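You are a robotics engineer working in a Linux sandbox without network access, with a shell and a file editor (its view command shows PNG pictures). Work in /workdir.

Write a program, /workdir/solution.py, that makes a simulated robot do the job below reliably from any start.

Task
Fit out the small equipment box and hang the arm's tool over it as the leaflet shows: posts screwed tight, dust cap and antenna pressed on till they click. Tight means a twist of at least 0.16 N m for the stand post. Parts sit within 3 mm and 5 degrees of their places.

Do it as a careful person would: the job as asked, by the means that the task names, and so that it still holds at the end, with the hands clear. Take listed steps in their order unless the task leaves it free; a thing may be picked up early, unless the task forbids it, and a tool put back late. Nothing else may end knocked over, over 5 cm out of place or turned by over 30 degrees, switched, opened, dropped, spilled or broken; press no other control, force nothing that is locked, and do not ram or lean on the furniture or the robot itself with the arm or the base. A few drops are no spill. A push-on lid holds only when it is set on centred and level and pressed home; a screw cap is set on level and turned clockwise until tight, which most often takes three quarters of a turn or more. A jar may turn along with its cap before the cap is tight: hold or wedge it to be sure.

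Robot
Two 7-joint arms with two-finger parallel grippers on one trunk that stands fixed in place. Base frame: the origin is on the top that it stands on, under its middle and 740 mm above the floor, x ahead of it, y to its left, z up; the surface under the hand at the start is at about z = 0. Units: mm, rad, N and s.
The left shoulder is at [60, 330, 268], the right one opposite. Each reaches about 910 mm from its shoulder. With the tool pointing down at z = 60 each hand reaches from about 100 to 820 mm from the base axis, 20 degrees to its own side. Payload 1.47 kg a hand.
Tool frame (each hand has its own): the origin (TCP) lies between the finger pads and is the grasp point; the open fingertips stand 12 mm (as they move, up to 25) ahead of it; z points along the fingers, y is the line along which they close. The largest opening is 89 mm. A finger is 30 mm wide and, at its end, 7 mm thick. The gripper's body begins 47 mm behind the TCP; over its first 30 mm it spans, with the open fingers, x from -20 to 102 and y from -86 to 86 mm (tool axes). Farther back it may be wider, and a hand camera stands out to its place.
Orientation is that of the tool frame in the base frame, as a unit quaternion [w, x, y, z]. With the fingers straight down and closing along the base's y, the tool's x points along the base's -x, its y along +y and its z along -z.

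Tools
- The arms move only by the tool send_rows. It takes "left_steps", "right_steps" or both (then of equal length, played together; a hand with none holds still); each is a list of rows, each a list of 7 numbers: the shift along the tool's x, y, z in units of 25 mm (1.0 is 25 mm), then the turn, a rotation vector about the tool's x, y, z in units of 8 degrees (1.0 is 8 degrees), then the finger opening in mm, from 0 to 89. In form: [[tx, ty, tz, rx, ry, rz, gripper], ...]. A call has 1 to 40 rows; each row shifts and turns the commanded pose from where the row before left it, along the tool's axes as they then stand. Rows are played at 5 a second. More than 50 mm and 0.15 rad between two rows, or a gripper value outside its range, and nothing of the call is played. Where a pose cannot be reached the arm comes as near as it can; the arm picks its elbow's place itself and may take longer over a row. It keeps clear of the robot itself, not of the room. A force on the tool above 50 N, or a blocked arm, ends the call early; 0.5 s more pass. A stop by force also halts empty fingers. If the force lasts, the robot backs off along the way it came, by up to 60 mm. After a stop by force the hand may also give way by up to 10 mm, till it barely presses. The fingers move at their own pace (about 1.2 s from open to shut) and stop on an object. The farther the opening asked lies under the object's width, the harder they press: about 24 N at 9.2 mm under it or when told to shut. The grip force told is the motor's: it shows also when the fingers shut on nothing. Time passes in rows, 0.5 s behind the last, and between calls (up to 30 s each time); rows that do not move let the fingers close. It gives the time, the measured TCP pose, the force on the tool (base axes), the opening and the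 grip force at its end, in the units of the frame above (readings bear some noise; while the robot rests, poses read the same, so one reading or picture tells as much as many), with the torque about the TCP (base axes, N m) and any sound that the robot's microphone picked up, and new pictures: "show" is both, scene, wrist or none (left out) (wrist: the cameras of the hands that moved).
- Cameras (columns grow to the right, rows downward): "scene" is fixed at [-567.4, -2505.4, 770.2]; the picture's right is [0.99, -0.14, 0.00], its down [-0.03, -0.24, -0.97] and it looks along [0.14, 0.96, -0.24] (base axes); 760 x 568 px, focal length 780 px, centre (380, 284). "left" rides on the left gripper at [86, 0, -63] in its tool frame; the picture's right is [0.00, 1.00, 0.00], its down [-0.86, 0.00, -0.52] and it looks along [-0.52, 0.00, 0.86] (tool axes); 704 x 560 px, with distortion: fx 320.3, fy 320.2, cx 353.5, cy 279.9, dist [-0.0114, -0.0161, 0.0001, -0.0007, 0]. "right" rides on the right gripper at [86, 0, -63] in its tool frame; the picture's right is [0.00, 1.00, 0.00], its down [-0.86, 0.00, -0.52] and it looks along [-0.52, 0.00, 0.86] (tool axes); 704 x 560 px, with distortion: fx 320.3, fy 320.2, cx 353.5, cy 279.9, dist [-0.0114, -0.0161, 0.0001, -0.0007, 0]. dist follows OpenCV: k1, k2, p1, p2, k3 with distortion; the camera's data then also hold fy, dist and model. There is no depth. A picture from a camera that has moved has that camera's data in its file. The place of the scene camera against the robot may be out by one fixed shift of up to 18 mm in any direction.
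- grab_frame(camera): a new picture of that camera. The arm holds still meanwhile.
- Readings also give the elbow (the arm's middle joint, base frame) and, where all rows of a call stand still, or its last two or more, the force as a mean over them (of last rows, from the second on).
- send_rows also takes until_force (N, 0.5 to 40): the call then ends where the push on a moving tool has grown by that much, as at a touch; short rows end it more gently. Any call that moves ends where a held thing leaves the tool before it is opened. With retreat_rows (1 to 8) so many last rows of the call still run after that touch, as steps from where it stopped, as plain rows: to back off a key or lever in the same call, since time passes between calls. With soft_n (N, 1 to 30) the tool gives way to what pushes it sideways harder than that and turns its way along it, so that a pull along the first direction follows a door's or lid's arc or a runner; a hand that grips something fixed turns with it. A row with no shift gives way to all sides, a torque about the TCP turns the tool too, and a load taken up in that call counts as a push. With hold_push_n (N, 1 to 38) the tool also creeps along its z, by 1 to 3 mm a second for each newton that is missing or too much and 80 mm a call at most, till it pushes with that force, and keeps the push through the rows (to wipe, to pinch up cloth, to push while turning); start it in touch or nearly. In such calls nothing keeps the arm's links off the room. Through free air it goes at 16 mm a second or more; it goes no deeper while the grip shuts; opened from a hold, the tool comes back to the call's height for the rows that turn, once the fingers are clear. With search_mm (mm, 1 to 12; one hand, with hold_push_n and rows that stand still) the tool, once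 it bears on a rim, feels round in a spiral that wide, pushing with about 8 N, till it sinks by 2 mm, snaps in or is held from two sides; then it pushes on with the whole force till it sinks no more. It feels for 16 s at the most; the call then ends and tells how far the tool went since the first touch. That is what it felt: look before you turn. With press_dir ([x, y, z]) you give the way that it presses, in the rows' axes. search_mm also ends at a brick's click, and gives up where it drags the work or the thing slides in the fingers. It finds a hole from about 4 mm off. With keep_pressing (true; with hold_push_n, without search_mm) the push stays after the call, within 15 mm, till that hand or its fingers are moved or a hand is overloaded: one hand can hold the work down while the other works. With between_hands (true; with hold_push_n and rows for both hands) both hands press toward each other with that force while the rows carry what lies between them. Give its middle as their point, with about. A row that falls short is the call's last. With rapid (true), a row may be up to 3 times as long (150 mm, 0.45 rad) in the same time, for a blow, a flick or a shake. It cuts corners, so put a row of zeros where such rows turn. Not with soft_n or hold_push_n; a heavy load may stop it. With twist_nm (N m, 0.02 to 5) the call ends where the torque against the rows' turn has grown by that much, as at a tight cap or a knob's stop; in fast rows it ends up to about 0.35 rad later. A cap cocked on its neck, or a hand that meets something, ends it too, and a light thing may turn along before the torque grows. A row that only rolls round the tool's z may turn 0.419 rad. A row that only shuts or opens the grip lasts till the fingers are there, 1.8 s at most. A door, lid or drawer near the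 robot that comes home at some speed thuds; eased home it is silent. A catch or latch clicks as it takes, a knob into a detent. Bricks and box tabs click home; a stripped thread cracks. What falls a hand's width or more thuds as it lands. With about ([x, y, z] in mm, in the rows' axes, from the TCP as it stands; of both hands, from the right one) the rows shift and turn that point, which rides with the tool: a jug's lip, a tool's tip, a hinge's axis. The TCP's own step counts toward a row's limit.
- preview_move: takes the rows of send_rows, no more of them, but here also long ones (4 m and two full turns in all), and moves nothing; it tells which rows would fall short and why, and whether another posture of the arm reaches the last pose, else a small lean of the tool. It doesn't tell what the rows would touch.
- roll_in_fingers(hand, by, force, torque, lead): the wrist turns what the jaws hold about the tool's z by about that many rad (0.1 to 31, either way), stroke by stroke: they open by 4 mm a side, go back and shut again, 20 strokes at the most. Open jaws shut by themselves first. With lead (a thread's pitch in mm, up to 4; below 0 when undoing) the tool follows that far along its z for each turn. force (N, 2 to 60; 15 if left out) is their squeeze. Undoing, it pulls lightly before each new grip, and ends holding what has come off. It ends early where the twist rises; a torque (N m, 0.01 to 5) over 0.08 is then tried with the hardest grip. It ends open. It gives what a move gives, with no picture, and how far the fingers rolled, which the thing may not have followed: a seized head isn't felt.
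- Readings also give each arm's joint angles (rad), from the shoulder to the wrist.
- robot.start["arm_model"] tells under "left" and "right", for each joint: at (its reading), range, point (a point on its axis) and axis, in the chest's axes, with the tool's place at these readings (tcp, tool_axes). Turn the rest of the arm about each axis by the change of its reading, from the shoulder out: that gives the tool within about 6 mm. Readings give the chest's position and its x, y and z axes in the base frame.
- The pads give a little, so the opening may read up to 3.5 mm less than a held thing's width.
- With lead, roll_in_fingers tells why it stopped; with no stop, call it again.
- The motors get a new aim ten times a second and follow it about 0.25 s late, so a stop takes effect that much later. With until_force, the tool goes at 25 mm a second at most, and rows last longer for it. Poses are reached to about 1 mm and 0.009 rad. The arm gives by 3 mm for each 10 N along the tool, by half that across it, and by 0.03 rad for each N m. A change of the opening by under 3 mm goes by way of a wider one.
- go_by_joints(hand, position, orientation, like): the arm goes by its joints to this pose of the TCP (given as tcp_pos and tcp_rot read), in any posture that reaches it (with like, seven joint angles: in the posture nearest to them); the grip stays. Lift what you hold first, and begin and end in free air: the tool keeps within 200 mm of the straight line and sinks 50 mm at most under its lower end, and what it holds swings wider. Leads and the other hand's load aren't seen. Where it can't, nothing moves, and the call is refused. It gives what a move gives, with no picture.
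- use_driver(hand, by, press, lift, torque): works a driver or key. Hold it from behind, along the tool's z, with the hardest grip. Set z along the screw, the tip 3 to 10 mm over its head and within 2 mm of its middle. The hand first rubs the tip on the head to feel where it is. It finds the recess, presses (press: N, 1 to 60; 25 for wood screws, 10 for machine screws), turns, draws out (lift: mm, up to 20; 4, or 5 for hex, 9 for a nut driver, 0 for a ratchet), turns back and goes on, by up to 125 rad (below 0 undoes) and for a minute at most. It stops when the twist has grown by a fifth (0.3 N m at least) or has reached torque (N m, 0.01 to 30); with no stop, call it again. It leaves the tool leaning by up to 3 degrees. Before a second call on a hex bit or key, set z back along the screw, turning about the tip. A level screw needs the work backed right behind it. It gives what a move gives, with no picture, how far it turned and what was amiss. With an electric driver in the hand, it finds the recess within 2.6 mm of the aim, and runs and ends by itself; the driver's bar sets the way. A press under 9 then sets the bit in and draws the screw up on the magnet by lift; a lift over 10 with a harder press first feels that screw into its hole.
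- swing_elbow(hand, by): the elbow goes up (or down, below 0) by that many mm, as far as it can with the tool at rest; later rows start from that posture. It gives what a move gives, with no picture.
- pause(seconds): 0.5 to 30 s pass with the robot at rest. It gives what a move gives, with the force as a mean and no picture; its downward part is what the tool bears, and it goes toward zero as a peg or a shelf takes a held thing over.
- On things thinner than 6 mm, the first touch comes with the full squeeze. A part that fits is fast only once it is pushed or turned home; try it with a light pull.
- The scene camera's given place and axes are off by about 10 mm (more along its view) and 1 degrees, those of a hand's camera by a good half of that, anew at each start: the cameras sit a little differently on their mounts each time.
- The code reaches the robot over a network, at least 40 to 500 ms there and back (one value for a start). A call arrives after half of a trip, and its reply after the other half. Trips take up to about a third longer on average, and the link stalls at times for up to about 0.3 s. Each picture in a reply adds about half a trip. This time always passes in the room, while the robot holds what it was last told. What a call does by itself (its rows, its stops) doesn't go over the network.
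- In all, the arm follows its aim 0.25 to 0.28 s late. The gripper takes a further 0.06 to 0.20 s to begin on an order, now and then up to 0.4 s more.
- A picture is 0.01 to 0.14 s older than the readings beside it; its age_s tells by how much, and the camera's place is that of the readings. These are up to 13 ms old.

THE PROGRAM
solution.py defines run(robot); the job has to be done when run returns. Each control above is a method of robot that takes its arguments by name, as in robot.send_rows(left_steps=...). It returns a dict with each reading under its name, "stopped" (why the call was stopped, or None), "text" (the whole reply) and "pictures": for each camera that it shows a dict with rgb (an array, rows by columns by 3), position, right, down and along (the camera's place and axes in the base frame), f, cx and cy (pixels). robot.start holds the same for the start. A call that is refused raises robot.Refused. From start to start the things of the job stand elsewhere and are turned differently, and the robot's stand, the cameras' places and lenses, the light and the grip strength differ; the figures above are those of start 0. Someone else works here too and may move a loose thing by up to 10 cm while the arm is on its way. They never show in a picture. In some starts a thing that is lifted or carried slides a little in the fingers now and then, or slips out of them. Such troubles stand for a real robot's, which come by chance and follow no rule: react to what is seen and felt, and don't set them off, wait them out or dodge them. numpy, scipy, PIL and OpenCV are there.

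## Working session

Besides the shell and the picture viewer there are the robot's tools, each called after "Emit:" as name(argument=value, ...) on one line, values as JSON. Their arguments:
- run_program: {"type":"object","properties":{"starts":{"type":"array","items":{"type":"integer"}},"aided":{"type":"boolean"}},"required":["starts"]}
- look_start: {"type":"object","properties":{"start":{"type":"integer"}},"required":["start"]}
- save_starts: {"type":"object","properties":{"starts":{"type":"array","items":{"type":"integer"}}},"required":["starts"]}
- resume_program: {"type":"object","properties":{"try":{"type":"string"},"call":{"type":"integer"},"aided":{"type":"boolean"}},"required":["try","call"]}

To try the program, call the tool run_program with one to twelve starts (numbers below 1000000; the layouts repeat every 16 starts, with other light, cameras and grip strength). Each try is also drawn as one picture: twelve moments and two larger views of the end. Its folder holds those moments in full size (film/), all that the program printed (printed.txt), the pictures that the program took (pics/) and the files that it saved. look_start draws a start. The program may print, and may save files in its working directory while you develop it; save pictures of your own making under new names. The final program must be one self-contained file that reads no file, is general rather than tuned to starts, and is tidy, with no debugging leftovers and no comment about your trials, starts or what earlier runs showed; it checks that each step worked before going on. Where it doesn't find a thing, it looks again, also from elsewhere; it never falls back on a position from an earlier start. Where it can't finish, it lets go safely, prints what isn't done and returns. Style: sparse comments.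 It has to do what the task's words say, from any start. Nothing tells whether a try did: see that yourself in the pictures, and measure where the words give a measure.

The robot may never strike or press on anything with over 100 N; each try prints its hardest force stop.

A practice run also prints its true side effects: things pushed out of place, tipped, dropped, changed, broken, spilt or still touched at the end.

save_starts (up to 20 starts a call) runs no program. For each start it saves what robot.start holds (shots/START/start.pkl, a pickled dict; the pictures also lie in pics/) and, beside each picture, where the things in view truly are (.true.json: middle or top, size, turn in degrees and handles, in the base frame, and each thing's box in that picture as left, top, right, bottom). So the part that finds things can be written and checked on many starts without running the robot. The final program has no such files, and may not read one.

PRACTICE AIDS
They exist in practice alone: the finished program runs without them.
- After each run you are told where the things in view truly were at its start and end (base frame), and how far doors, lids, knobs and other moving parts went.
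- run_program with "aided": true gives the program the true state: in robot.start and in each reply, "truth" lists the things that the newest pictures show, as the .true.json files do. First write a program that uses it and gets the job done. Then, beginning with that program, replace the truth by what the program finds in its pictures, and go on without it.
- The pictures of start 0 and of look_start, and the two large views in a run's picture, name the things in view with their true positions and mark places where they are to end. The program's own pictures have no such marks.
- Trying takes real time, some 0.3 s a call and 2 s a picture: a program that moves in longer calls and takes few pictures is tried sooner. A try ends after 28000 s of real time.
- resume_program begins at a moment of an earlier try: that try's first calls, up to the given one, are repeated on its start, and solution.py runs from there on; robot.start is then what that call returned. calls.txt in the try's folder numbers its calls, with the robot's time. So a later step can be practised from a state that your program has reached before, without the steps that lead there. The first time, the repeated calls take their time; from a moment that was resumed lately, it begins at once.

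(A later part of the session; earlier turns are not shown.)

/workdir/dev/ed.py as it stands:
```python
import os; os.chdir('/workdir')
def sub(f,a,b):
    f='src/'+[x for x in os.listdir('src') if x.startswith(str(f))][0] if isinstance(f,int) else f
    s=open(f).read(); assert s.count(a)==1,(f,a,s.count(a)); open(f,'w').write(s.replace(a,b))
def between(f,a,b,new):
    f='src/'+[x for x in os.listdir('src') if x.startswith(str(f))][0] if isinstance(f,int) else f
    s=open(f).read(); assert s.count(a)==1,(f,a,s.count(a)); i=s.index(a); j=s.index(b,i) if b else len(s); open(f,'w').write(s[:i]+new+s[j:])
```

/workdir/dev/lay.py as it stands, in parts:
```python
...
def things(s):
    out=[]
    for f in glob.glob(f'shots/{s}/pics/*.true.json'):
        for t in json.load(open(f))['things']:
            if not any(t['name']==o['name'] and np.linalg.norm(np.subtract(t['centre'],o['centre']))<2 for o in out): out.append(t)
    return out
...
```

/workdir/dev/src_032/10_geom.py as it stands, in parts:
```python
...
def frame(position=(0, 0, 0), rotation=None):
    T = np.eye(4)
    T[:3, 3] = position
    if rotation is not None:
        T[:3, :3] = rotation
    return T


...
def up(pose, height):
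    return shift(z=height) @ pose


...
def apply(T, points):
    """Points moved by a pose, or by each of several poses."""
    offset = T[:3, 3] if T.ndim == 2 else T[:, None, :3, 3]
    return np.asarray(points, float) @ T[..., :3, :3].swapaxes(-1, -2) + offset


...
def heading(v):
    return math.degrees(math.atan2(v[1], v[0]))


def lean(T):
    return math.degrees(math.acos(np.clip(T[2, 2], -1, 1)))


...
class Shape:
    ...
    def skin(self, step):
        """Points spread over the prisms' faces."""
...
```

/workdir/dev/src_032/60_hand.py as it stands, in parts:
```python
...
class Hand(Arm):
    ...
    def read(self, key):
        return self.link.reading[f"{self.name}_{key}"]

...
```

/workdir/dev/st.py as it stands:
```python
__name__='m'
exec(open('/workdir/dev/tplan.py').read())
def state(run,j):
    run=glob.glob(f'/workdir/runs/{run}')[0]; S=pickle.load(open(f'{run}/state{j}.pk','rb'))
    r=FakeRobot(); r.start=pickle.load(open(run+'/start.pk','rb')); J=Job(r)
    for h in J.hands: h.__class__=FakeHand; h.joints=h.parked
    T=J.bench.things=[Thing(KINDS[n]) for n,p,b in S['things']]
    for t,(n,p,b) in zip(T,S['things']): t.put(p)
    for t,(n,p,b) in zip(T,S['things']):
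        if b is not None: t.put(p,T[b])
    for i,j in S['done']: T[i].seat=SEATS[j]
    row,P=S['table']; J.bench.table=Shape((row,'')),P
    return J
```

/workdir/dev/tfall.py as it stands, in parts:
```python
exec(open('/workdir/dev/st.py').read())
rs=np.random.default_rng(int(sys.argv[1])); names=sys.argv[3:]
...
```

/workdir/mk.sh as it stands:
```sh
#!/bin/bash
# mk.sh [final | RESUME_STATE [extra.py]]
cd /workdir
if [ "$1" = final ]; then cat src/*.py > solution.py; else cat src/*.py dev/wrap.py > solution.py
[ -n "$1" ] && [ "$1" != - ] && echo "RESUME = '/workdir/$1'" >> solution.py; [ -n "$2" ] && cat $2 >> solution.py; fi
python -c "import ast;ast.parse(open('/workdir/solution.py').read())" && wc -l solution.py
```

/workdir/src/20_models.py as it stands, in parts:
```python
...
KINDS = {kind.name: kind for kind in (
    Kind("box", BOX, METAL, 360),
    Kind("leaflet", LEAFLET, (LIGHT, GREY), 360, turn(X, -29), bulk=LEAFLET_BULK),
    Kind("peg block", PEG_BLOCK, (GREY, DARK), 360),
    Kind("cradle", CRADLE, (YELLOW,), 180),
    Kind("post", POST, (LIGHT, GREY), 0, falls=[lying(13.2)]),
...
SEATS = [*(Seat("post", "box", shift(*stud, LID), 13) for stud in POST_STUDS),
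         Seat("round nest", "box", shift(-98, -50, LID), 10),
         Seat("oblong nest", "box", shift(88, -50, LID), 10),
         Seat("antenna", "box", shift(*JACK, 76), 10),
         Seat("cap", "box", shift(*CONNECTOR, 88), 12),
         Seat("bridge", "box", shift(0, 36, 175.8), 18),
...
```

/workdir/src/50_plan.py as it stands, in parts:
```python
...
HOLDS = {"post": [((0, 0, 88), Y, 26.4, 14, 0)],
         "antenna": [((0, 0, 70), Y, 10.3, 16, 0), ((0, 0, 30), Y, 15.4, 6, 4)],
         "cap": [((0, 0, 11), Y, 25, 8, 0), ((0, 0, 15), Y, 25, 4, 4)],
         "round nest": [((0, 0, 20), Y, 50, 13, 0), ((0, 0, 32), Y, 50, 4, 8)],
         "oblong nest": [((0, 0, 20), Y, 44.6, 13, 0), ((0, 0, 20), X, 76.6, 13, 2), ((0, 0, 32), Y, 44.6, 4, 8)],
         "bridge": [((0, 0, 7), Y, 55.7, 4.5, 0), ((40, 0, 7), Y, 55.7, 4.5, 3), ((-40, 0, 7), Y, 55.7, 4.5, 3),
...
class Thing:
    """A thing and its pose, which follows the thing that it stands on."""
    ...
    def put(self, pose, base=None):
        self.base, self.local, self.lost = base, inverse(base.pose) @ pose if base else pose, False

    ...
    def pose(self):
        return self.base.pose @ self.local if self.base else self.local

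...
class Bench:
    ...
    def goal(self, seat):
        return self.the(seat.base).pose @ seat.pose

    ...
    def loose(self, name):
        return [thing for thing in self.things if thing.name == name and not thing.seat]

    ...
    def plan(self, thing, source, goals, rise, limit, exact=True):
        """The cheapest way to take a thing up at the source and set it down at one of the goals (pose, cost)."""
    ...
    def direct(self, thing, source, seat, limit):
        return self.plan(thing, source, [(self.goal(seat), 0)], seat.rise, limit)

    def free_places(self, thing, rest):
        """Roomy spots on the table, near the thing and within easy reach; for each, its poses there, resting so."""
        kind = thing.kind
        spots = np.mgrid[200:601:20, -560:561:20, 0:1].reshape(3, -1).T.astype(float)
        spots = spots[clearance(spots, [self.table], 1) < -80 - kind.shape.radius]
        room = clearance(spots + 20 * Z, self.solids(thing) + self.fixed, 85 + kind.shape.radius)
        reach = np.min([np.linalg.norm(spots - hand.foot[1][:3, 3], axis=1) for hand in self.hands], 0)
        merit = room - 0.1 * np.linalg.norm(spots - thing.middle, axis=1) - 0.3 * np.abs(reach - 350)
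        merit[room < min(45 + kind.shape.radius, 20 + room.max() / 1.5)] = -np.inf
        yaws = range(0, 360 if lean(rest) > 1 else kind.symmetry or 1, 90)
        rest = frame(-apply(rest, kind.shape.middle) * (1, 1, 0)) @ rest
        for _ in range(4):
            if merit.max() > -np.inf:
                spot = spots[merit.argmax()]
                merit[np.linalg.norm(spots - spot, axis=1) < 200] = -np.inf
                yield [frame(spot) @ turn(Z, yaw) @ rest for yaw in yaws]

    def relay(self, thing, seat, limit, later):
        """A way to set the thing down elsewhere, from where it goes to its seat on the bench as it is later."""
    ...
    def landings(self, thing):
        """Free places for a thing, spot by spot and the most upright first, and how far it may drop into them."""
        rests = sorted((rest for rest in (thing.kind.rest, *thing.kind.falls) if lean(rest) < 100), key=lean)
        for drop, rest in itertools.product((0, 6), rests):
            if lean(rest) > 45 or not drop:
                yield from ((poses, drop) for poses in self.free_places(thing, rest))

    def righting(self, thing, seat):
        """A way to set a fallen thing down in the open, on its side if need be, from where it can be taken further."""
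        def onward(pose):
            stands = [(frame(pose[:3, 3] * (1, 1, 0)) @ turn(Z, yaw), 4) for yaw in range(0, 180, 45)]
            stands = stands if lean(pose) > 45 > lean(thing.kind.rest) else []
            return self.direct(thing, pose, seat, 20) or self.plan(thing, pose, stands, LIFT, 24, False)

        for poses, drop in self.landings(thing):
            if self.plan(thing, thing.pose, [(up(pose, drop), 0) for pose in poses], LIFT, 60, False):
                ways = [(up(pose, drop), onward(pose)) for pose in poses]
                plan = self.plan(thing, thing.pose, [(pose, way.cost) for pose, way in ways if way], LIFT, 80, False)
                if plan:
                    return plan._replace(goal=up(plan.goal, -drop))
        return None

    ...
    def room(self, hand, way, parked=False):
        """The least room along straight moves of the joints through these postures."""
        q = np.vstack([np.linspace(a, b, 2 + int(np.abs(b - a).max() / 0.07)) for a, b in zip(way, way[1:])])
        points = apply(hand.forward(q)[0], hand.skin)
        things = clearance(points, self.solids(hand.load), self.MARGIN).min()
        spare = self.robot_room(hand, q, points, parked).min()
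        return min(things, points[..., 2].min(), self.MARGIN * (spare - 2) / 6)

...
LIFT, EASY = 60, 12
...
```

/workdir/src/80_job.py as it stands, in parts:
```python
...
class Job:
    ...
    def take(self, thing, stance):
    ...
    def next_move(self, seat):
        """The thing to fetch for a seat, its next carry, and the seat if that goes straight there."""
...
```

```bash
cd /workdir && grep -n "" runs/034_start134/log.txt 2>/dev/null | head -0; cat lg.sh; ./lg.sh 034_start134 '!+.-' 190 400 | grep -A32 "carry pin (274.4" | cut -c1-190; ./lg.sh 034_start134 '!+.-' 190 400 | grep -i "^. *stock\|^- .*pin" | head
```

```text
#!/bin/bash
# lg.sh RUN [marks] [width]
for g in /workdir/runs/$1*/log.txt; do echo "== $(basename $(dirname $g))"; grep "^[${2:-!+}]\|TRUE!" $g | awk '/REFUSED/{n++; if(n>1) next} !/REFUSED|found no way/{if(n>1) print "  (" n " refusals)"; n=0} /found no way$/{next} {print}' | cut -c1-${3:-160} | head -${4:-60}; done
+ carry pin (274.4 -321.2 8) y49 l90 right tilt 90 w41 cost 15.2+14.0+0.3 VIA (460.5 -360 8) y90 l90 flip #73 cpu 92
. #74 send r t158 (398.5 -459.4 108.8) F(-0.4 -0.3 -0.3) w50.3 
. #75 go_b r t160 (398.5 -459.1 229.3) F(0.4 -0.3 -0.2) w50.3 
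. #76 go_b r t162 (543.3 -489.6 371.4) F(-0.1 -0.2 0.4) w50.3 
. #77 go_b r t165 (264.4 -335.8 226.2) F(-0.4 0.4 -0.5) w50.3 
. #78 go_b r t167 (264.2 -335.9 106.1) F(0.1 -0.5 -0.2) w50.7 
- 021r refit pin 0.72 by (0 0.5 0)/(0 0 0.7) true(0 -0.6 0) tilt90
. #80 send r t170 (268.8 -331.1 58.8) F(0.4 -0.4 0.9) w50.3 
- 022r refit pin 0.73 by (-0.5 -0.2 0) true(0.4 -0.4 0) tilt90
. #82 send r t172 (269.9 -329.6 41.1) F(-0.6 -0.4 0.2) w50.3 
. #83 send r t174 (270.4 -327.2 26.1) F(-0.8 0.4 0.6) w50.3 
. #84 send r t176 (270.6 -327.2 26.8) F(-1.3 1.1 3.1) w41.3 
. #85 send r t179 (269.8 -328 87.5) F(0.5 0.6 -0.6) w41.3 
. #86 go_b r t180 (276.5 -330.2 146.5) F(-0.4 0 -0.6) w41.3 
. #87 go_b r t181 (269.8 -328.8 207.4) F(-0.3 0.7 -0.2) w41.3 
. #88 go_b r t183 (354.4 -288.6 218.5) F(0.7 0.5 -0.5) w41.3 
. #89 go_b r t184 (434.2 -269.7 249.8) F(0.1 0.1 0.7) w41.3 
. #90 go_b r t186 (502 -276.5 290.2) F(-0.6 -0.6 -0.3) w41.3 
! #91 go_b r t187 (540.3 -295.7 315.3) F(0 -0.8 0.6) w0.2  heard: thud stopped (right hand): the held thing left the tool; the commanded pose is now the measured one
! #92 send r t188 (539.9 -295.2 314.2) F(-0.1 0.5 -0.1) w0.2  heard: thud, thud
! TROUBLE Trouble the pin slipped out of the fingers
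. #93 go_b r t191 (488.1 -226.8 277.1) F(0.7 0.8 -0.8) w0.2 
. #95 go_b r t193 (487.3 -226.6 316.9) F(0.2 -0.1 -0.4) w0.2 
. #96 go_b r t195 (629.4 -227.3 317.4) F(-0.1 -0.5 -0.4) w0.2 
. #97 go_b r t197 (628.9 -227.6 277.4) F(1.1 0.1 -0.4) w0.2 
. #99 go_b r t199 (557.3 -298 294) F(-0.7 -0.1 0) w0.2 
. #101 go_b r t202 (559.5 -397.6 277.5) F(-0.7 -0.4 0.7) w0.2 
. #103 go_b r t204 (488.5 -367.7 277) F(-0.4 0.3 0) w0.2 
! locate pin [0.57, 0.08, 0.08, 0.52, -0.06, -0.04] (381.1 -459.5 8) y90 l90  true(-0.6 -0.5 0) tilt90 15s
. #105 go_b r t226 (380.5 -360.3 277.4) F(0.2 0.9 1.1) w0.2 
. #107 go_b r t229 (480.3 -459.8 277.3) F(-0.8 0.3 0) w0.2 
. #109 go_b r t231 (379.5 -458.6 294.3) F(-0.4 -0.2 0.4) w0.2 
. #111 go_b r t234 (380.3 -558.4 277.3) F(-0.3 -1 -0.3) w0.2 
- 017r refit pin 0.64 by (-0.4 0.2 0)/(0 0 -0.8) true(0.7 0.1 0) tilt90
- 018r refit pin 0.63 by (-0.1 0 0) true(0.7 0.1 0) tilt90
- 020r refit pin 0.67 by (0 0.4 0) true(0 -0.4 0) tilt90
- 021r refit pin 0.72 by (0 0.5 0)/(0 0 0.7) true(0 -0.6 0) tilt90
- 022r refit pin 0.73 by (-0.5 -0.2 0) true(0.4 -0.4 0) tilt90
```

```bash
cd /workdir && export OMP_NUM_THREADS=1 OPENBLAS_NUM_THREADS=1 && cat > /tmp/t121.py <<'E'
exec(open('/workdir/dev/st.py').read())
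J=state('034_start121',2)
B=J.bench
for t in B.things: print(t.name, t.pose[:3,3].round(), round(lean(t.pose)), t.seat and SEATS.index(t.seat))
p=[t for t in B.things if t.name=='post' and lean(t.pose)>45][0]
seat=SEATS[1]
print(B.goal(seat)[:3,3])
for poses,drop in B.landings(p):
    pl=B.plan(p,p.pose,[(up(q,drop),0) for q in poses],LIFT,60,False)
    d=B.direct(p,poses[0],seat,20)
    print(poses[0][:3,3].round(),round(lean(poses[0])),drop,pl and round(pl.cost,1), d and (d.take.hand.name,round(d.cost,1)))
E
python3 /tmp/t121.py 2>&1 | tail -30
```

```text
box [ 360. -190.    0.] 0 None
leaflet [ 537. -184.    0.] 29 None
peg block [ 361. -489.    0.] 0 None
cradle [340. 170.   0.] 0 None
post [477. 258.  13.] 90 None
post [ 396. -105.   70.] 0 0
antenna [ 361. -489.   26.] 0 None
bridge [401.  40.   0.] 0 None
tool [116.  98.   0.] 0 None
round nest [183. -73.   0.] 0 None
oblong nest [ 522. -452.    0.] 0 None
cap [200. 161.   0.] 0 None
pin [ 210. -558.    8.] 90 None
pin [220.  22.   8.] 90 None
[ 395.98 -274.66   70.  ]
[540. 260.   0.] 0 0 4.6 None
[540. 322.  13.] 90 0 3.4 None
[540. 322.  13.] 90 6 3.4 None
```

```bash
cd /workdir && export OMP_NUM_THREADS=1 OPENBLAS_NUM_THREADS=1 && cp -r src dev/src_034 && cat > /tmp/e.py <<'E'
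exec(open('/workdir/dev/ed.py').read())
sub(50,'''        merit[room < min(45 + kind.shape.radius, 20 + room.max() / 1.5)] = -np.inf
        yaws = range(0, 360 if lean(rest) > 1 else kind.symmetry or 1, 90)
        rest = frame(-apply(rest, kind.shape.middle) * (1, 1, 0)) @ rest
''','''        yaws = range(0, 360 if lean(rest) > 1 else kind.symmetry or 1, 90)
        rest = frame(-apply(rest, kind.shape.middle) * (1, 1, 0)) @ rest
        merit[room < min(45 + kind.shape.radius, 20 + room.max() / 1.5)] -= 200
        merit[room < 30 + np.linalg.norm(apply(rest, kind.shape.skin(6))[:, :2], axis=1).max()] = -np.inf
''')
sub(50,'''            return self.direct(thing, pose, seat, 20) or self.plan(thing, pose, stands, LIFT, 24, False)
''','''            way = self.direct(thing, pose, seat, 20) or self.plan(thing, pose, stands, LIFT, 24, False)
            return way.cost if way else 24 if lean(pose) < 45 < lean(thing.pose) else np.inf
''')
sub(50,'''                ways = [(up(pose, drop), onward(pose)) for pose in poses]
                plan = self.plan(thing, thing.pose, [(pose, way.cost) for pose, way in ways if way], LIFT, 80, False)
''','''                goals = [(up(pose, drop), onward(pose)) for pose in poses]
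                plan = self.plan(thing, thing.pose, [goal for goal in goals if goal[1] < 80], LIFT, 80, False)
''')
E
python3 /tmp/e.py && ./mk.sh >/dev/null && cat >> /tmp/t121.py <<'E'
import time; t=time.time()
th,pl,s=J.next_move(seat); print(pl.take.hand.name, pl.goal[:3,3].round(), round(lean(pl.goal)), s is not None, round(time.time()-t))
for _ in range(3):
    if s: break
    th.put(pl.goal); th,pl,s=J.next_move(seat); print(pl.take.hand.name, pl.goal[:3,3].round(), round(lean(pl.goal)), s is not None, round(time.time()-t))
E
python3 /tmp/t121.py 2>&1 | tail -18
cat > /tmp/t134.py <<'E'
exec(open('/workdir/dev/st.py').read())
J=state('034_start134','S')
B=J.bench
for t in B.things: print(t.name, t.pose[:3,3].round(), round(heading(t.pose[:3,0])), round(lean(t.pose)))
def show(n,p): print(n, p and (p.take.hand.name, p.take.grasp.width, round(p.take.grasp.cost,1), round(p.take.cost,1), round(p.leave.cost,1), round(p.cost,1), p.goal[:3,3].round()))
later, seat = copy.copy(B), SEATS[-1]
later.things = [thing for thing in B.things if thing.name == "pin" or thing.name not in HOLDS]
for other in SEATS[:-2]:
    later.things.append(Thing(KINDS[other.name])); later.things[-1].put(later.goal(other))
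for pin in B.loose('pin'):
    print('pin',pin.pose[:3,3].round())
    direct = later.direct(pin, pin.pose, seat, 30); show('direct',direct)
    late = later.relay(pin, seat, direct.cost if direct else 50, later) or direct; show('late',late)
    early = B.relay(pin, seat, late.cost if late else 50, later); show('early',early)
    if early: pin.put(early.goal)
E
python3 /tmp/t134.py 2>&1 | tail -30; grep -h "carry pin" runs/*_start{6,22,38,54,70,86,102,118}/log.txt 2>/dev/null | cut -c1-130 | tail -12
```

```text
round nest [183. -73.   0.] 0 None
oblong nest [ 522. -452.    0.] 0 None
cap [200. 161.   0.] 0 None
pin [ 210. -558.    8.] 90 None
pin [220.  22.   8.] 90 None
[ 395.98 -274.66   70.  ]
[540. 260.   0.] 0 0 4.6 None
[240. 100.   0.] 0 0 9.0 ('right', np.float64(0.3))
[ 200. -160.    0.] 0 0 8.9 ('right', np.float64(3.8))
[ 460. -400.    0.] 0 0 11.5 ('right', np.float64(0.4))
[540. 322.  13.] 90 0 3.4 None
[ 200. -338.   13.] 90 0 13.3 None
[ 580. -498.   13.] 90 0 8.7 None
[540. 322.  13.] 90 6 3.4 None
[ 200. -338.   13.] 90 6 13.1 None
[ 580. -498.   13.] 90 6 8.7 None
left [240. 100.   0.] 0 False 8
right [ 396. -275.   70.] 0 True 9
box [260.  10.   0.] -90 0
leaflet [436.   2.   0.] -90 29
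peg block [ 313. -257.    0.] -110 0
cradle [219. 372.   0.] 55 0
post [ 346. -312.   26.] -110 0
post [ 373. -237.   26.] -110 0
antenna [ 313. -257.   26.] -110 0
bridge [312. 223.  -0.] -2 0
tool [284. 401.  13.] -38 66
round nest [  6. 227.   0.] 0 0
oblong nest [  30. -150.    0.] 104 0
cap [ 68. 154.   0.] 0 0
pin [ 94. -20.   8.] 82 90
pin [ 274. -321.    8.] 49 90
pin [ 94. -20.   8.]
direct None
late ('left', 21, 16.7, np.float64(9.5), np.float64(1.1), np.float64(40.1), array([400., 320.,   8.]))
early ('right', 16, np.float64(5.0), np.float64(5.9), np.float64(0.3), np.float64(19.1), array([ 380., -460.,    8.]))
pin [ 274. -321.    8.]
direct None
late ('right', 41, 15.2, np.float64(14.0), np.float64(0.3), np.float64(37.1), array([ 460., -360.,    8.]))
early ('right', 41, 15.2, np.float64(14.0), np.float64(0.3), np.float64(37.1), array([ 460., -360.,    8.]))
+ carry pin (274 -321.5 8) y49 l90 left tilt 90 w41 cost 14.2+15.1+0.8 VIA (400 320 8) y90 l90  #336 cpu 131
+ carry pin (399.5 319.8 8) y90 l90 left tilt 90 w16 cost 4.0+0.3+1.4   #360 cpu 133
+ carry pin (94.1 -19.8 8) y80 l90 right tilt 90 w16 cost 5.0+3.6+0.3 VIA (380 -460 8) y90 l90  #51 cpu 85
+ carry pin (380.8 -459.5 8) y90 l90 right tilt 90 w16 cost 4.0+0.3+3.5   #303 cpu 144
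+ carry pin (274.1 -320.8 8) y49 l90 left tilt 90 w41 cost 14.2+15.8+0.8 VIA (400 320 8) y90 l90  #331 cpu 154
+ carry pin (400.6 319.8 8) y89 l90 left tilt 90 w16 cost 4.0+0.3+1.4   #356 cpu 155
+ carry pin (94.2 -21.2 8) y81 l90 right tilt 90 w16 cost 5.0+5.8+0.3 VIA (380.5 -460 8) y90 l90  #53 cpu 47
+ carry pin (104.2 -23.3 8) y80 l90 right tilt 90 w16 cost 3.0+4.8+0.4 VIA (380.5 -460 8) y90 l90  #82 cpu 71
+ carry pin (381.6 -460.6 8) y90 l90 right tilt 90 w16 cost 4.0+0.3+3.6   #492 cpu 211
+ carry pin (274 -322 8) y50 l90 left tilt 90 w41 cost 14.2+14.4+0.8 VIA (400.5 320 8) y90 l90  #517 cpu 219
+ carry pin (381.8 157.4 8) y-17 l90 right tilt 90 w41 cost 11.0+2.0+1.2 VIA (400.5 320 8) y90 l90  #556 cpu 224
+ carry pin (400.8 333.4 8) y91 l90 left tilt 90 w16 cost 4.0+0.3+1.4   #581 cpu 226
```

```bash
cd /workdir && cat src/10_geom.py src/20_models.py src/30_robot.py
```

```text
"""Fits out the equipment box and hangs the gripper tool over it. Units: mm, N, degrees."""
import contextlib
import copy
import itertools
import math
import re
from collections import namedtuple
from functools import cached_property, lru_cache
from operator import itemgetter

import cv2
import numpy as np
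from scipy.optimize import least_squares
from scipy.spatial.transform import Rotation

HANDS = ("left", "right")
X, Y, Z = np.eye(3)
first = itemgetter(0)


# ---------------------------------------------------------------- frames

def frame(position=(0, 0, 0), rotation=None):
    T = np.eye(4)
    T[:3, 3] = position
    if rotation is not None:
        T[:3, :3] = rotation
    return T


def shift(x=0.0, y=0.0, z=0.0):
    return frame((x, y, z))


def up(pose, height):
    return shift(z=height) @ pose


def turn(axis, degrees):
    return frame(rotation=Rotation.from_rotvec(np.multiply(axis, math.radians(degrees))).as_matrix())


def inverse(T):
    return frame(-T[:3, :3].T @ T[:3, 3], T[:3, :3].T)


def apply(T, points):
    """Points moved by a pose, or by each of several poses."""
    offset = T[:3, 3] if T.ndim == 2 else T[:, None, :3, 3]
    return np.asarray(points, float) @ T[..., :3, :3].swapaxes(-1, -2) + offset


def unit(v):
    return v / np.maximum(np.linalg.norm(v, axis=-1, keepdims=True), 1e-9)


def rotvec(R):
    return Rotation.from_matrix(R).as_rotvec()


def heading(v):
    return math.degrees(math.atan2(v[1], v[0]))


def lean(T):
    return math.degrees(math.acos(np.clip(T[2, 2], -1, 1)))


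def gap(A, B):
    """Distance and angle between two poses."""
    return (float(np.linalg.norm(A[:3, 3] - B[:3, 3])),
            math.degrees(np.linalg.norm(rotvec(A[:3, :3].T @ B[:3, :3]))))


def nudged(T, twist, pivot):
    """T shifted by twist[:3] and turned by twist[3:] (degrees) about a point."""
    R = Rotation.from_rotvec(np.radians(twist[3:])).as_matrix()
    return frame(pivot + twist[:3] + R @ (T[:3, 3] - pivot), R @ T[:3, :3])


# ---------------------------------------------------------------- shapes

def block(hx, hy, z0, z1, x=0.0, y=0.0, r=0.0, edges="tbs"):
    """An upright prism; edges names what a camera can trust of it: top rim, bottom rim, sides, a fine seam."""
    return (x, y, z0, z1, hx, hy, r), edges


def rod(r, z0, z1, x=0.0, y=0.0, edges="tbs"):
    return block(r, r, z0, z1, x, y, r, edges)


def ring(r, z, x=0.0, y=0.0, edges="t"):
    return rod(r, z, z, x, y, edges)


def outline(row, step):
    """Points and tangents round a prism's cross-section."""
    x, y, _, _, hx, hy, r = row
    points, tangents = [], []
    for k, (sx, sy) in enumerate(((1, 1), (-1, 1), (-1, -1), (1, -1))):
        corner = np.array([x + sx * (hx - r), y + sy * (hy - r)])
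        n = max(4, round(r * 1.57 / step)) if r else 0
        for a in (k + (np.arange(n) + 0.5) / max(n, 1)) * math.pi / 2:
            points.append(corner + r * np.array([math.cos(a), math.sin(a)]))
            tangents.append([-math.sin(a), math.cos(a)])
        out = np.array([-math.sin(k * math.pi / 2), math.cos(k * math.pi / 2)])
        along = np.array([-out[1], out[0]])
        length = 2 * ((hy if k % 2 else hx) - r)
        n = round(length / step)
        for s in (np.arange(n) + 0.5) / max(n, 1) * length:
            points.append(corner + r * out + s * along)
            tangents.append(along)
    return np.array(points), np.array(tangents)


class Shape:
    """A union of upright prisms, used both to match pictures and to keep clear of things."""

    def __init__(self, *solids, step=2.5):
        self.solids, self.step = solids, step
        rows = np.array([row for row, _ in solids], float)
        self.rows = rows[rows[:, 3] > rows[:, 2]]
        x, y, z0, z1, hx, hy, _ = self.rows.T
        low = np.array([(x - hx).min(), (y - hy).min(), z0.min()])
        high = np.array([(x + hx).max(), (y + hy).max(), z1.max()])
        self.middle, self.half = (low + high) / 2, (high - low) / 2
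        self.radius = np.linalg.norm(self.half)

    @lru_cache(None)
    def rims(self, near):
        """Points and tangents of the level edges; fine seams show only from near."""
        points, tangents = [np.zeros((0, 3))], [np.zeros((0, 3))]
        for row, edges in self.solids:
            for z, key in ((row[2], "b"), (row[3], "t"), (row[3], "f"))[:2 + near]:
                if key in edges:
                    p, t = outline(row, self.step)
                    points.append(np.c_[p, np.full(len(p), z)])
                    tangents.append(np.c_[t, np.zeros(len(t))])
        return np.vstack(points), np.vstack(tangents)

    @cached_property
    def core(self):
        """Points spread through the shape's inside."""
        cloud = self.middle + np.random.default_rng(0).uniform(-1, 1, (5000, 3)) * self.half
        return cloud[self.distance(cloud) < 0][:500]

    @lru_cache(None)
    def skin(self, step):
        """Points spread over the prisms' faces."""
        points = []
        for x, y, z0, z1, hx, hy, r in self.rows:
            half = np.array([hx, hy, (z1 - z0) / 2])
            axes = [np.linspace(-1, 1, 1 + math.ceil(2 * h / step)) for h in half]
            grid = np.stack(np.meshgrid(*axes), -1).reshape(-1, 3)
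            p = grid[np.abs(grid).max(1) == 1] * half
            core = np.clip(p[:, :2], r - half[:2], half[:2] - r)
            out = p[:, :2] - core
            p[:, :2] = core + unit(out) * np.minimum(r, np.linalg.norm(out, axis=1, keepdims=True))
            points.append(p + (x, y, (z0 + z1) / 2))
        return np.vstack(points)

    def distance(self, points):
        x, y, z0, z1, hx, hy, r = self.rows.T
        dx = np.abs(points[..., 0, None] - x) - hx + r
        dy = np.abs(points[..., 1, None] - y) - hy + r
        side = np.hypot(np.maximum(dx, 0), np.maximum(dy, 0)) + np.minimum(np.maximum(dx, dy), 0) - r
        dz = np.abs(points[..., 2, None] - (z0 + z1) / 2) - (z1 - z0) / 2
        outside = np.hypot(np.maximum(side, 0), np.maximum(dz, 0))
        return (outside + np.minimum(np.maximum(side, dz), 0)).min(-1)

    def hides(self, points, eye, grow):
        """Which points the shape, grown by so much, hides from the eye."""
        ray = eye - points
        ray = np.where(np.abs(ray) < 1e-6, 1e-6, ray)
        hidden = np.zeros(len(points), bool)
        for x, y, z0, z1, hx, hy, r in self.rows:
            o = points - (x, y, (z0 + z1) / 2)
            trim = 0 if r == hx else 0.3 * r
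            half = np.maximum(np.array([hx - trim, hy - trim, (z1 - z0) / 2]) + grow, 0)
            a, b = (-half - o) / ray, (half - o) / ray
            enter, leave = np.minimum(a, b).max(1), np.maximum(a, b).min(1)
            if r == hx:
                aa = (ray[:, :2] ** 2).sum(1)
                mid = -(o[:, :2] * ray[:, :2]).sum(1) / aa
                span = mid ** 2 - ((o[:, :2] ** 2).sum(1) - (r + grow) ** 2) / aa
                span = np.where(span > 0, np.sqrt(np.abs(span)), -1)
                enter, leave = np.maximum(enter, mid - span), np.minimum(leave, mid + span)
            hidden |= np.maximum(enter, 0) < np.minimum(leave, 1)
        return hidden

    def edges(self, eye):
        """Edge points seen from the eye, with their tangents."""
        points, tangents = ([part] for part in self.rims(bool(np.linalg.norm(eye - self.middle) < 220)))
        for (x, y, z0, z1, hx, hy, r), edges in self.solids:
            if "s" not in edges:
                continue
            n = max(1, round((z1 - z0) / self.step))
            zs = z0 + (np.arange(n) + 0.5) / n * (z1 - z0)
            for sx, sy in itertools.product((1, -1), repeat=2):
                corner = np.array([x + sx * (hx - r), y + sy * (hy - r)])
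                to_eye = eye[:2] - corner
                spread = math.acos(min(1.0, r / max(np.linalg.norm(to_eye), 1e-6)))
                angles = math.atan2(to_eye[1], to_eye[0]) + np.array([spread, -spread] if r else [0])
                for out in np.c_[np.cos(angles), np.sin(angles)]:
                    if not r or (spread and out[0] * sx >= 0 and out[1] * sy >= 0):
                        points.append(np.c_[np.tile(corner + r * out, (n, 1)), zs])
                        tangents.append(np.tile(Z, (n, 1)))
        points, tangents = np.vstack(points), np.vstack(tangents)
        seen = ~self.hides(points, eye, -0.25)
        return points[seen], tangents[seen]


def clearance(points, solids, most):
    """Each point's distance from the nearest of the placed shapes, up to most."""
    flat = points.reshape(-1, 3)
    room, low, high = np.full(len(flat), float(most)), flat.min(0), flat.max(0)
    for shape, T in solids:
        middle = apply(T, shape.middle)
        if np.linalg.norm(middle - np.clip(middle, low, high)) < shape.radius + most:
            local = apply(inverse(T), flat)
            near = (np.abs(local - shape.middle) < shape.half + most).all(1)
            room[near] = np.minimum(room[near], shape.distance(local[near]))
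    return room.reshape(points.shape[:-1])


# ---------------------------------------------------------------- the things

LID = 70.0
POST_STUDS = ((-85, 36), (85, 36))
NEST_STUDS = ((-98, -50), (66, -50), (110, -50))
CONNECTOR, JACK = (-8, -58), (133, 70)
PEGS = ((-40, 50), (40, 50), (0, 0))

BOX = Shape(block(151, 91, 0, LID, r=15, edges="t"),
            *(rod(5, LID, 82.5, *p) for p in POST_STUDS),
            *(rod(5, LID, 80, *p) for p in NEST_STUDS),
            rod(14, LID, 76, *CONNECTOR, edges=""), rod(12.1, 76, 87.5, *CONNECTOR, edges="t"),
            rod(8.3, 87.5, 91, *CONNECTOR, edges=""), rod(3.8, 91, 100, *CONNECTOR, edges="t"),
            rod(9, LID, 76, *JACK, edges="t"), rod(4, 76, 86, *JACK, edges="s"), step=3)
PEG_BLOCK = Shape(block(60, 70, 0, 26), ring(4, 26, -30, -50), ring(4, 26, 30, -50),
                  *(rod(4, 26, 37, *p, edges="") for p in PEGS), step=4)
CRADLE = Shape(block(64.6, 40.2, 0, 2.5, edges="t"),
               *(block(3.8, 28, 2.5, 100, x, edges="ts") for x in (-35, 35)),
               *(block(3.8, 2.5, 100, 106, x, y, edges="") for x in (-35, 35) for y in (-25.5, 25.5)), step=5)
LEAFLET = Shape(block(210, 1, 0, 304, y=1), block(128, 60, 3, 110, y=62, edges=""),
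                *(block(3, 26, 60, top, x, y, edges="")
                  for x in (-126, 126) for y, top in ((28, 229), (80, 181), (132, 135))), step=10)
LEAFLET_BULK = Shape(block(210, 12, 0, 304, y=-10), block(207, 50, 3, 100, y=52))
POST = Shape(rod(12.9, 0, 75.6, edges="bs"), rod(13.3, 75.6, 105, edges="ts"),
             rod(5, 105, 119, edges="s"), rod(4, 119, 123, edges=""), ring(2.7, 123, edges="f"))
ROUND_NEST = Shape(rod(25, 0, 34.4), ring(25, 15.2, edges="f"), ring(5.5, 0),
                   rod(6.9, 34.4, 41.8, edges="ts"), rod(4, 41.8, 54, edges="s"))
OBLONG_NEST = Shape(block(38.3, 22.3, 0, 35.7), block(38.3, 22.3, 14.4, 14.4, edges="f"),
                    *(rod(6.9, 35.7, 41.8, x, edges="ts") for x in (-22, 22)),
                    *(rod(4, 41.8, 54, x, edges="s") for x in (-22, 22)), *(ring(5.5, 0, x) for x in (-22, 22)))
ANTENNA = Shape(rod(7.7, 0, 38, edges="bs"), rod(4.8, 38, 70, edges="s"), rod(4.2, 70, 99, edges="s"),
                rod(3.3, 99, 101.5, edges="t"))
CAP = Shape(rod(12.4, 0, 18.3, edges="bs"), rod(12.2, 18.3, 19.4, edges="t"), rod(11, 19.4, 20, edges=""),
            ring(12.4, 12.7, edges="f"), ring(8.4, 0), step=2)
BRIDGE = Shape(*(block(37, 28, 0, 12, x, edges="") for x in (-66, 66)),
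               *(block(32, 4.5, 0, 12, y=y, edges="") for y in (-23.5, 23.5)),
               block(103, 28, 0, 0, edges="t"), block(103, 28, 12, 12, edges="t"), block(29, 19, 12, 12, edges="t"),
               *(ring(5.7, 12, x) for x in (-85, 85)), *(ring(4, 12, x) for x in (-45, 45)), step=3)
TOOL = Shape(block(20, 8, 0, 46, edges=""), block(24, 16.8, 46, 60, edges=""),
             block(27.7, 16.8, 60, 94.4, edges="s"),
             block(56.1, 22, 94.4, 102), rod(21.6, 102, 128, edges="s"), rod(20.4, 128, 130.4, edges="t"),
             ring(15.8, 130.4), ring(7.1, 130.4), *(ring(3.6, 102, x) for x in (-45, 45)))
PIN = Shape(rod(7.8, 0, 18.7, edges="bs"), rod(6.6, 18.7, 20, edges="t"),
            rod(2.8, -19, 0, edges="s"), rod(2, -21, -19, edges=""), step=1.5)

UNSEEN, WOOD, LIGHT, GREY, DARK, RED, ORANGE, SALMON, YELLOW, BLUE = range(10)


def lying(height, tilt=90, axis=X):
    return shift(z=height) @ turn(axis, tilt)


class Kind:
    """A sort of thing. It looks the same every so many degrees (0: round), and lies in other ways after a fall.

    Its bulk is the space that it seems to fill, seen from above.
    """

    def __init__(self, name, shape, paints, symmetry, rest=np.eye(4), falls=(), bulk=None):
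        self.name, self.shape, self.paints, self.symmetry = name, shape, paints, symmetry
        self.rest, self.falls, self.bulk = rest, falls, bulk or shape

    def grounded(self, pose):
        return up(pose, -apply(pose, self.shape.skin(4))[:, 2].min())

    def leanings(self):
        """Poses in which it may lean on something, its lowest point on the level."""
        return [self.grounded(turn(X, tilt) @ turn(Z, roll))
                for tilt in range(10, 180, 25) for roll in range(0, self.symmetry or 1, 45)]


METAL = (LIGHT, GREY, DARK)
KINDS = {kind.name: kind for kind in (
    Kind("box", BOX, METAL, 360),
    Kind("leaflet", LEAFLET, (LIGHT, GREY), 360, turn(X, -29), bulk=LEAFLET_BULK),
    Kind("peg block", PEG_BLOCK, (GREY, DARK), 360),
    Kind("cradle", CRADLE, (YELLOW,), 180),
    Kind("post", POST, (LIGHT, GREY), 0, falls=[lying(13.2)]),
    Kind("antenna", ANTENNA, (DARK,), 0, falls=[lying(8.6, 93)]),
    Kind("bridge", BRIDGE, (BLUE,), 180),
    Kind("tool", TOOL, METAL, 180, falls=[lying(9.3, 82.5), lying(13, 66, Y), lying(130.4, 180)]),
    Kind("round nest", ROUND_NEST, (ORANGE,), 0, falls=[lying(25), lying(42.9, 140)]),
    Kind("oblong nest", OBLONG_NEST, (SALMON,), 180, falls=[lying(22.3), lying(38.3, 90, Y), lying(42.3, 139)]),
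    Kind("cap", CAP, (YELLOW,), 0, falls=[lying(12.4), lying(20, 180)]),
    Kind("pin", PIN, (RED,), 0, lying(8), [lying(20, 180)]))}


class Seat:
    """A thing's place: its kind, what it goes on, its pose there, and how far above that it first meets it."""

    def __init__(self, name, base, pose, entry):
        self.name, self.base, self.pose, self.entry, self.rise = name, base, pose, entry, entry + 45


SEATS = [*(Seat("post", "box", shift(*stud, LID), 13) for stud in POST_STUDS),
         Seat("round nest", "box", shift(-98, -50, LID), 10),
         Seat("oblong nest", "box", shift(88, -50, LID), 10),
         Seat("antenna", "box", shift(*JACK, 76), 10),
         Seat("cap", "box", shift(*CONNECTOR, 88), 12),
         Seat("bridge", "box", shift(0, 36, 175.8), 18),
         Seat("tool", "bridge", shift(z=12 - 94.3), 95),
         *(Seat("pin", "tool", shift(x, 0, 101.8), 21) for x in (-45, 45))]
PITCH, THREAD, TIGHT = 1.5, 5, 0.23


# ---------------------------------------------------------------- the robot's build

DOWN = turn(Y, 180)
MOUNT = frame((86.15, 0.1, -63.65), turn(Y, -31.16)[:3, :3] @ turn(Z, 90)[:3, :3])
# what stands out from a gripper: the camera, its bracket, a housing opposite, and a plug
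FITTINGS = Shape(block(20, 22, -100, -52, x=92), block(32, 14, -150, -85, x=62),
                 block(12, 17, -119, -81, x=-44), block(12, 13, -175, -150, y=50))
POLE = [(Shape(rod(48, 0, 75), block(82, 27, 60, 92, x=-10)), np.eye(4)),
        (Shape(rod(20, 0, 900)), shift(z=90) @ turn(Y, -16))]


def fingertip(opening):
    """How far the fingertips stand ahead of the TCP; they swing on 55 mm links."""
    return math.sqrt(55 ** 2 - (opening / 2 - 9) ** 2) - 30


@lru_cache(None)
def gripper(opening):
    tip, inner = fingertip(opening), opening / 2
    solids = [block(25, 52, -80, -47, x=5, r=12), block(38, 52, -150, -80, r=25)]
    for half, y0, y1, z0, z1 in ((15, inner, inner + 7, tip - 10, tip),
                                 (15, inner, inner + 13, tip - 42, tip - 10),
                                 (15, inner + 2, inner + 25, tip - 55, tip - 38),
                                 (13, 20, 52 + 0.76 * inner, -95, tip - 52)):
        solids += [block(half, (y1 - y0) / 2, z0, z1, y=side * (y0 + y1) / 2) for side in (1, -1)]
    return Shape(*solids)


@lru_cache(None)
def hand_skin(opening, step):
    """Points on a hand: this far apart at the fingers, wider on its body."""
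    shape = gripper(opening)
    fingers, body = shape.skin(step), shape.skin(2.5 * step)
    return np.vstack([fingers[fingers[:, 2] > -20], body[body[:, 2] <= -20], FITTINGS.skin(2.5 * step)])


class Arm:
    """One arm's joints, worked on many postures at once."""

    GIRTHS = np.array([52] * 5 + [52] * 2 + [46] * 5 + [44] * 4)
    UPPER = 5
    # third, fifth and sixth joint of the postures from which a pose is sought
    SEEDS = np.array([(0, 0, 1.4), (0, 1.6, 1.4), (0, -1.6, 1.4), (0, 0, -0.8),
                      (0.6, -0.6, 1.4), (-0.6, 0.6, 1.4), (0.3, 2.7, -1.2), (-0.3, -2.7, -1.2)])

    def __init__(self, start, name):
        model = start["arm_model"][name]
        chest = frame(start["chest position"], np.transpose(start["chest axes"]))
        self.name, self.at = name, np.array(model["at"])
        self.low, self.high = np.transpose(model["range"])
        self.points, self.axes = apply(chest, model["point"]), unit(model["axis"] @ chest[:3, :3].T)
        self.tcp = chest @ frame(model["tcp"], np.transpose(model["tool_axes"]))
        self.foot = Shape(rod(63, 0, 12), rod(48, 0, 300)), shift(*self.points[0, :2])

    def forward(self, q):
        """The TCP's poses, and each joint's point and axis."""
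        turns = Rotation.from_rotvec(((q - self.at)[..., None] * self.axes).reshape(-1, 3))
        turns = turns.as_matrix().reshape(-1, 7, 3, 3)
        moved, points, axes = np.tile(np.eye(4), (len(q), 1, 1)), [], []
        for i in range(7):
            points.append(moved[:, :3, :3] @ self.points[i] + moved[:, :3, 3])
            axes.append(moved[:, :3, :3] @ self.axes[i])
            moved[:, :3, :3] = moved[:, :3, :3] @ turns[:, i]
            moved[:, :3, 3] = points[i] - moved[:, :3, :3] @ self.points[i]
        return moved @ self.tcp, np.stack(points, 1), np.stack(axes, 1)

    def solve(self, targets, q):
        """Postures near q that reach the targets with the third joint held, and their strain."""
        q = np.array(np.broadcast_to(q, (len(targets), 7)), float)
        misses = np.ones(len(q))
        for _ in range(25):
            busy = misses > 1e-4
            if not busy.any():
                break
            poses, points, axes = self.forward(q[busy])
            twist = targets[busy, :3, :3] @ poses[:, :3, :3].swapaxes(1, 2)
            sine = (twist - twist.swapaxes(1, 2))[:, (2, 0, 1), (1, 2, 0)] / 2
            angle = np.arctan2(np.linalg.norm(sine, axis=1), (np.trace(twist, axis1=1, axis2=2) - 1) / 2)
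            error = np.c_[(targets[busy, :3, 3] - poses[:, :3, 3]) / 300, unit(sine) * angle[:, None]]
            misses[busy] = np.abs(error).max(1)
            slopes = np.concatenate([np.cross(axes, poses[:, None, :3, 3] - points) / 300, axes], 2)
            slopes[:, 2] = 0
            step = slopes @ np.linalg.solve(slopes.swapaxes(1, 2) @ slopes + 1e-3 * np.eye(6), error[..., None])
            q[busy] += step[..., 0] / np.maximum(1, np.abs(step).max(1) / 0.5)
        q[:, ::2] = (q[:, ::2] + math.pi) % (2 * math.pi) - math.pi
        slack = np.minimum(q - self.low, self.high - q)
        strain = (0.3 * np.abs(q[:, 4]) + 0.1 * np.abs(q[:, 6]) + np.abs(q[:, 2]) + (q[:, 3] - 2.1) ** 2
                  + 5 * np.maximum(0.5 - slack, 0).sum(1) + 5 * np.maximum(0.4 - np.abs(q[:, 5]), 0)
                  + 3 * (q[:, 5] < 0))
        reached = (misses < 2e-3) & (slack.min(1) > 0.1) & (q[:, 3] > 0.6)
        return q, np.where(reached, strain, np.inf)

    def postures(self, targets):
        """Several postures for each target, with their strain."""
        targets = np.repeat(targets, len(self.SEEDS), 0)
        wrist = targets[:, :3, 3] - 247 * targets[:, :3, 2] - self.points[0]
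        q = np.tile([0, 0.2, 0, 2, 0, 0, 0], (len(targets), 1))
        q[:, [2, 4, 5]] = np.resize(self.SEEDS, (len(q), 3))
        q[:, 0] = np.arctan2(wrist[:, 1], wrist[:, 0]) * self.axes[0, 2] - q[:, 2]
        poses, _, axes = self.forward(q)
        x, wanted = poses[:, :3, 0], targets[:, :3, 0]
        q[:, 6] = np.arctan2((np.cross(x, wanted) * axes[:, 6]).sum(1), (x * wanted).sum(1))
        q, strain = self.solve(targets, q)
        return q.reshape(-1, len(self.SEEDS), 7), strain.reshape(-1, len(self.SEEDS))

    def balls(self, q):
        """Middles of the balls that make up the links, from the shoulder out."""
        _, points, axes = self.forward(q)
        shoulder, top, elbow, wrist, flange = (points[:, i] for i in (1, 2, 3, 4, 6))
        crook = wrist - axes[:, 4] * ((wrist - elbow) * axes[:, 4]).sum(1, keepdims=True)
        knuckle = flange - axes[:, 6] * ((flange - wrist) * axes[:, 6]).sum(1, keepdims=True)
        return np.stack([*(shoulder + s * axes[:, 1] for s in (-50, 50)),
                         *(shoulder + s * (top - shoulder) for s in (0.3, 0.55, 0.8)),
                         *(elbow + s * axes[:, 3] for s in (-40, 40)),
                         *(crook + s * (wrist - crook) for s in (0.1, 0.28, 0.46, 0.64, 0.82)),
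                         *(wrist + s * axes[:, 5] for s in (-35, 35)), knuckle, (knuckle + flange) / 2], 1)

    @lru_cache(8)
    def body(self, joints):
        """The arm and its open hand as placed shapes."""
        q = np.array([joints])
        balls, pose = self.balls(q)[0], self.forward(q)[0][0]
        links = Shape(*(rod(r, z - 0.8 * r, z + 0.8 * r, x, y, "") for (x, y, z), r in zip(balls, self.GIRTHS)))
        return [self.foot, (links, np.eye(4)), (gripper(89), pose), (FITTINGS, pose)]
```

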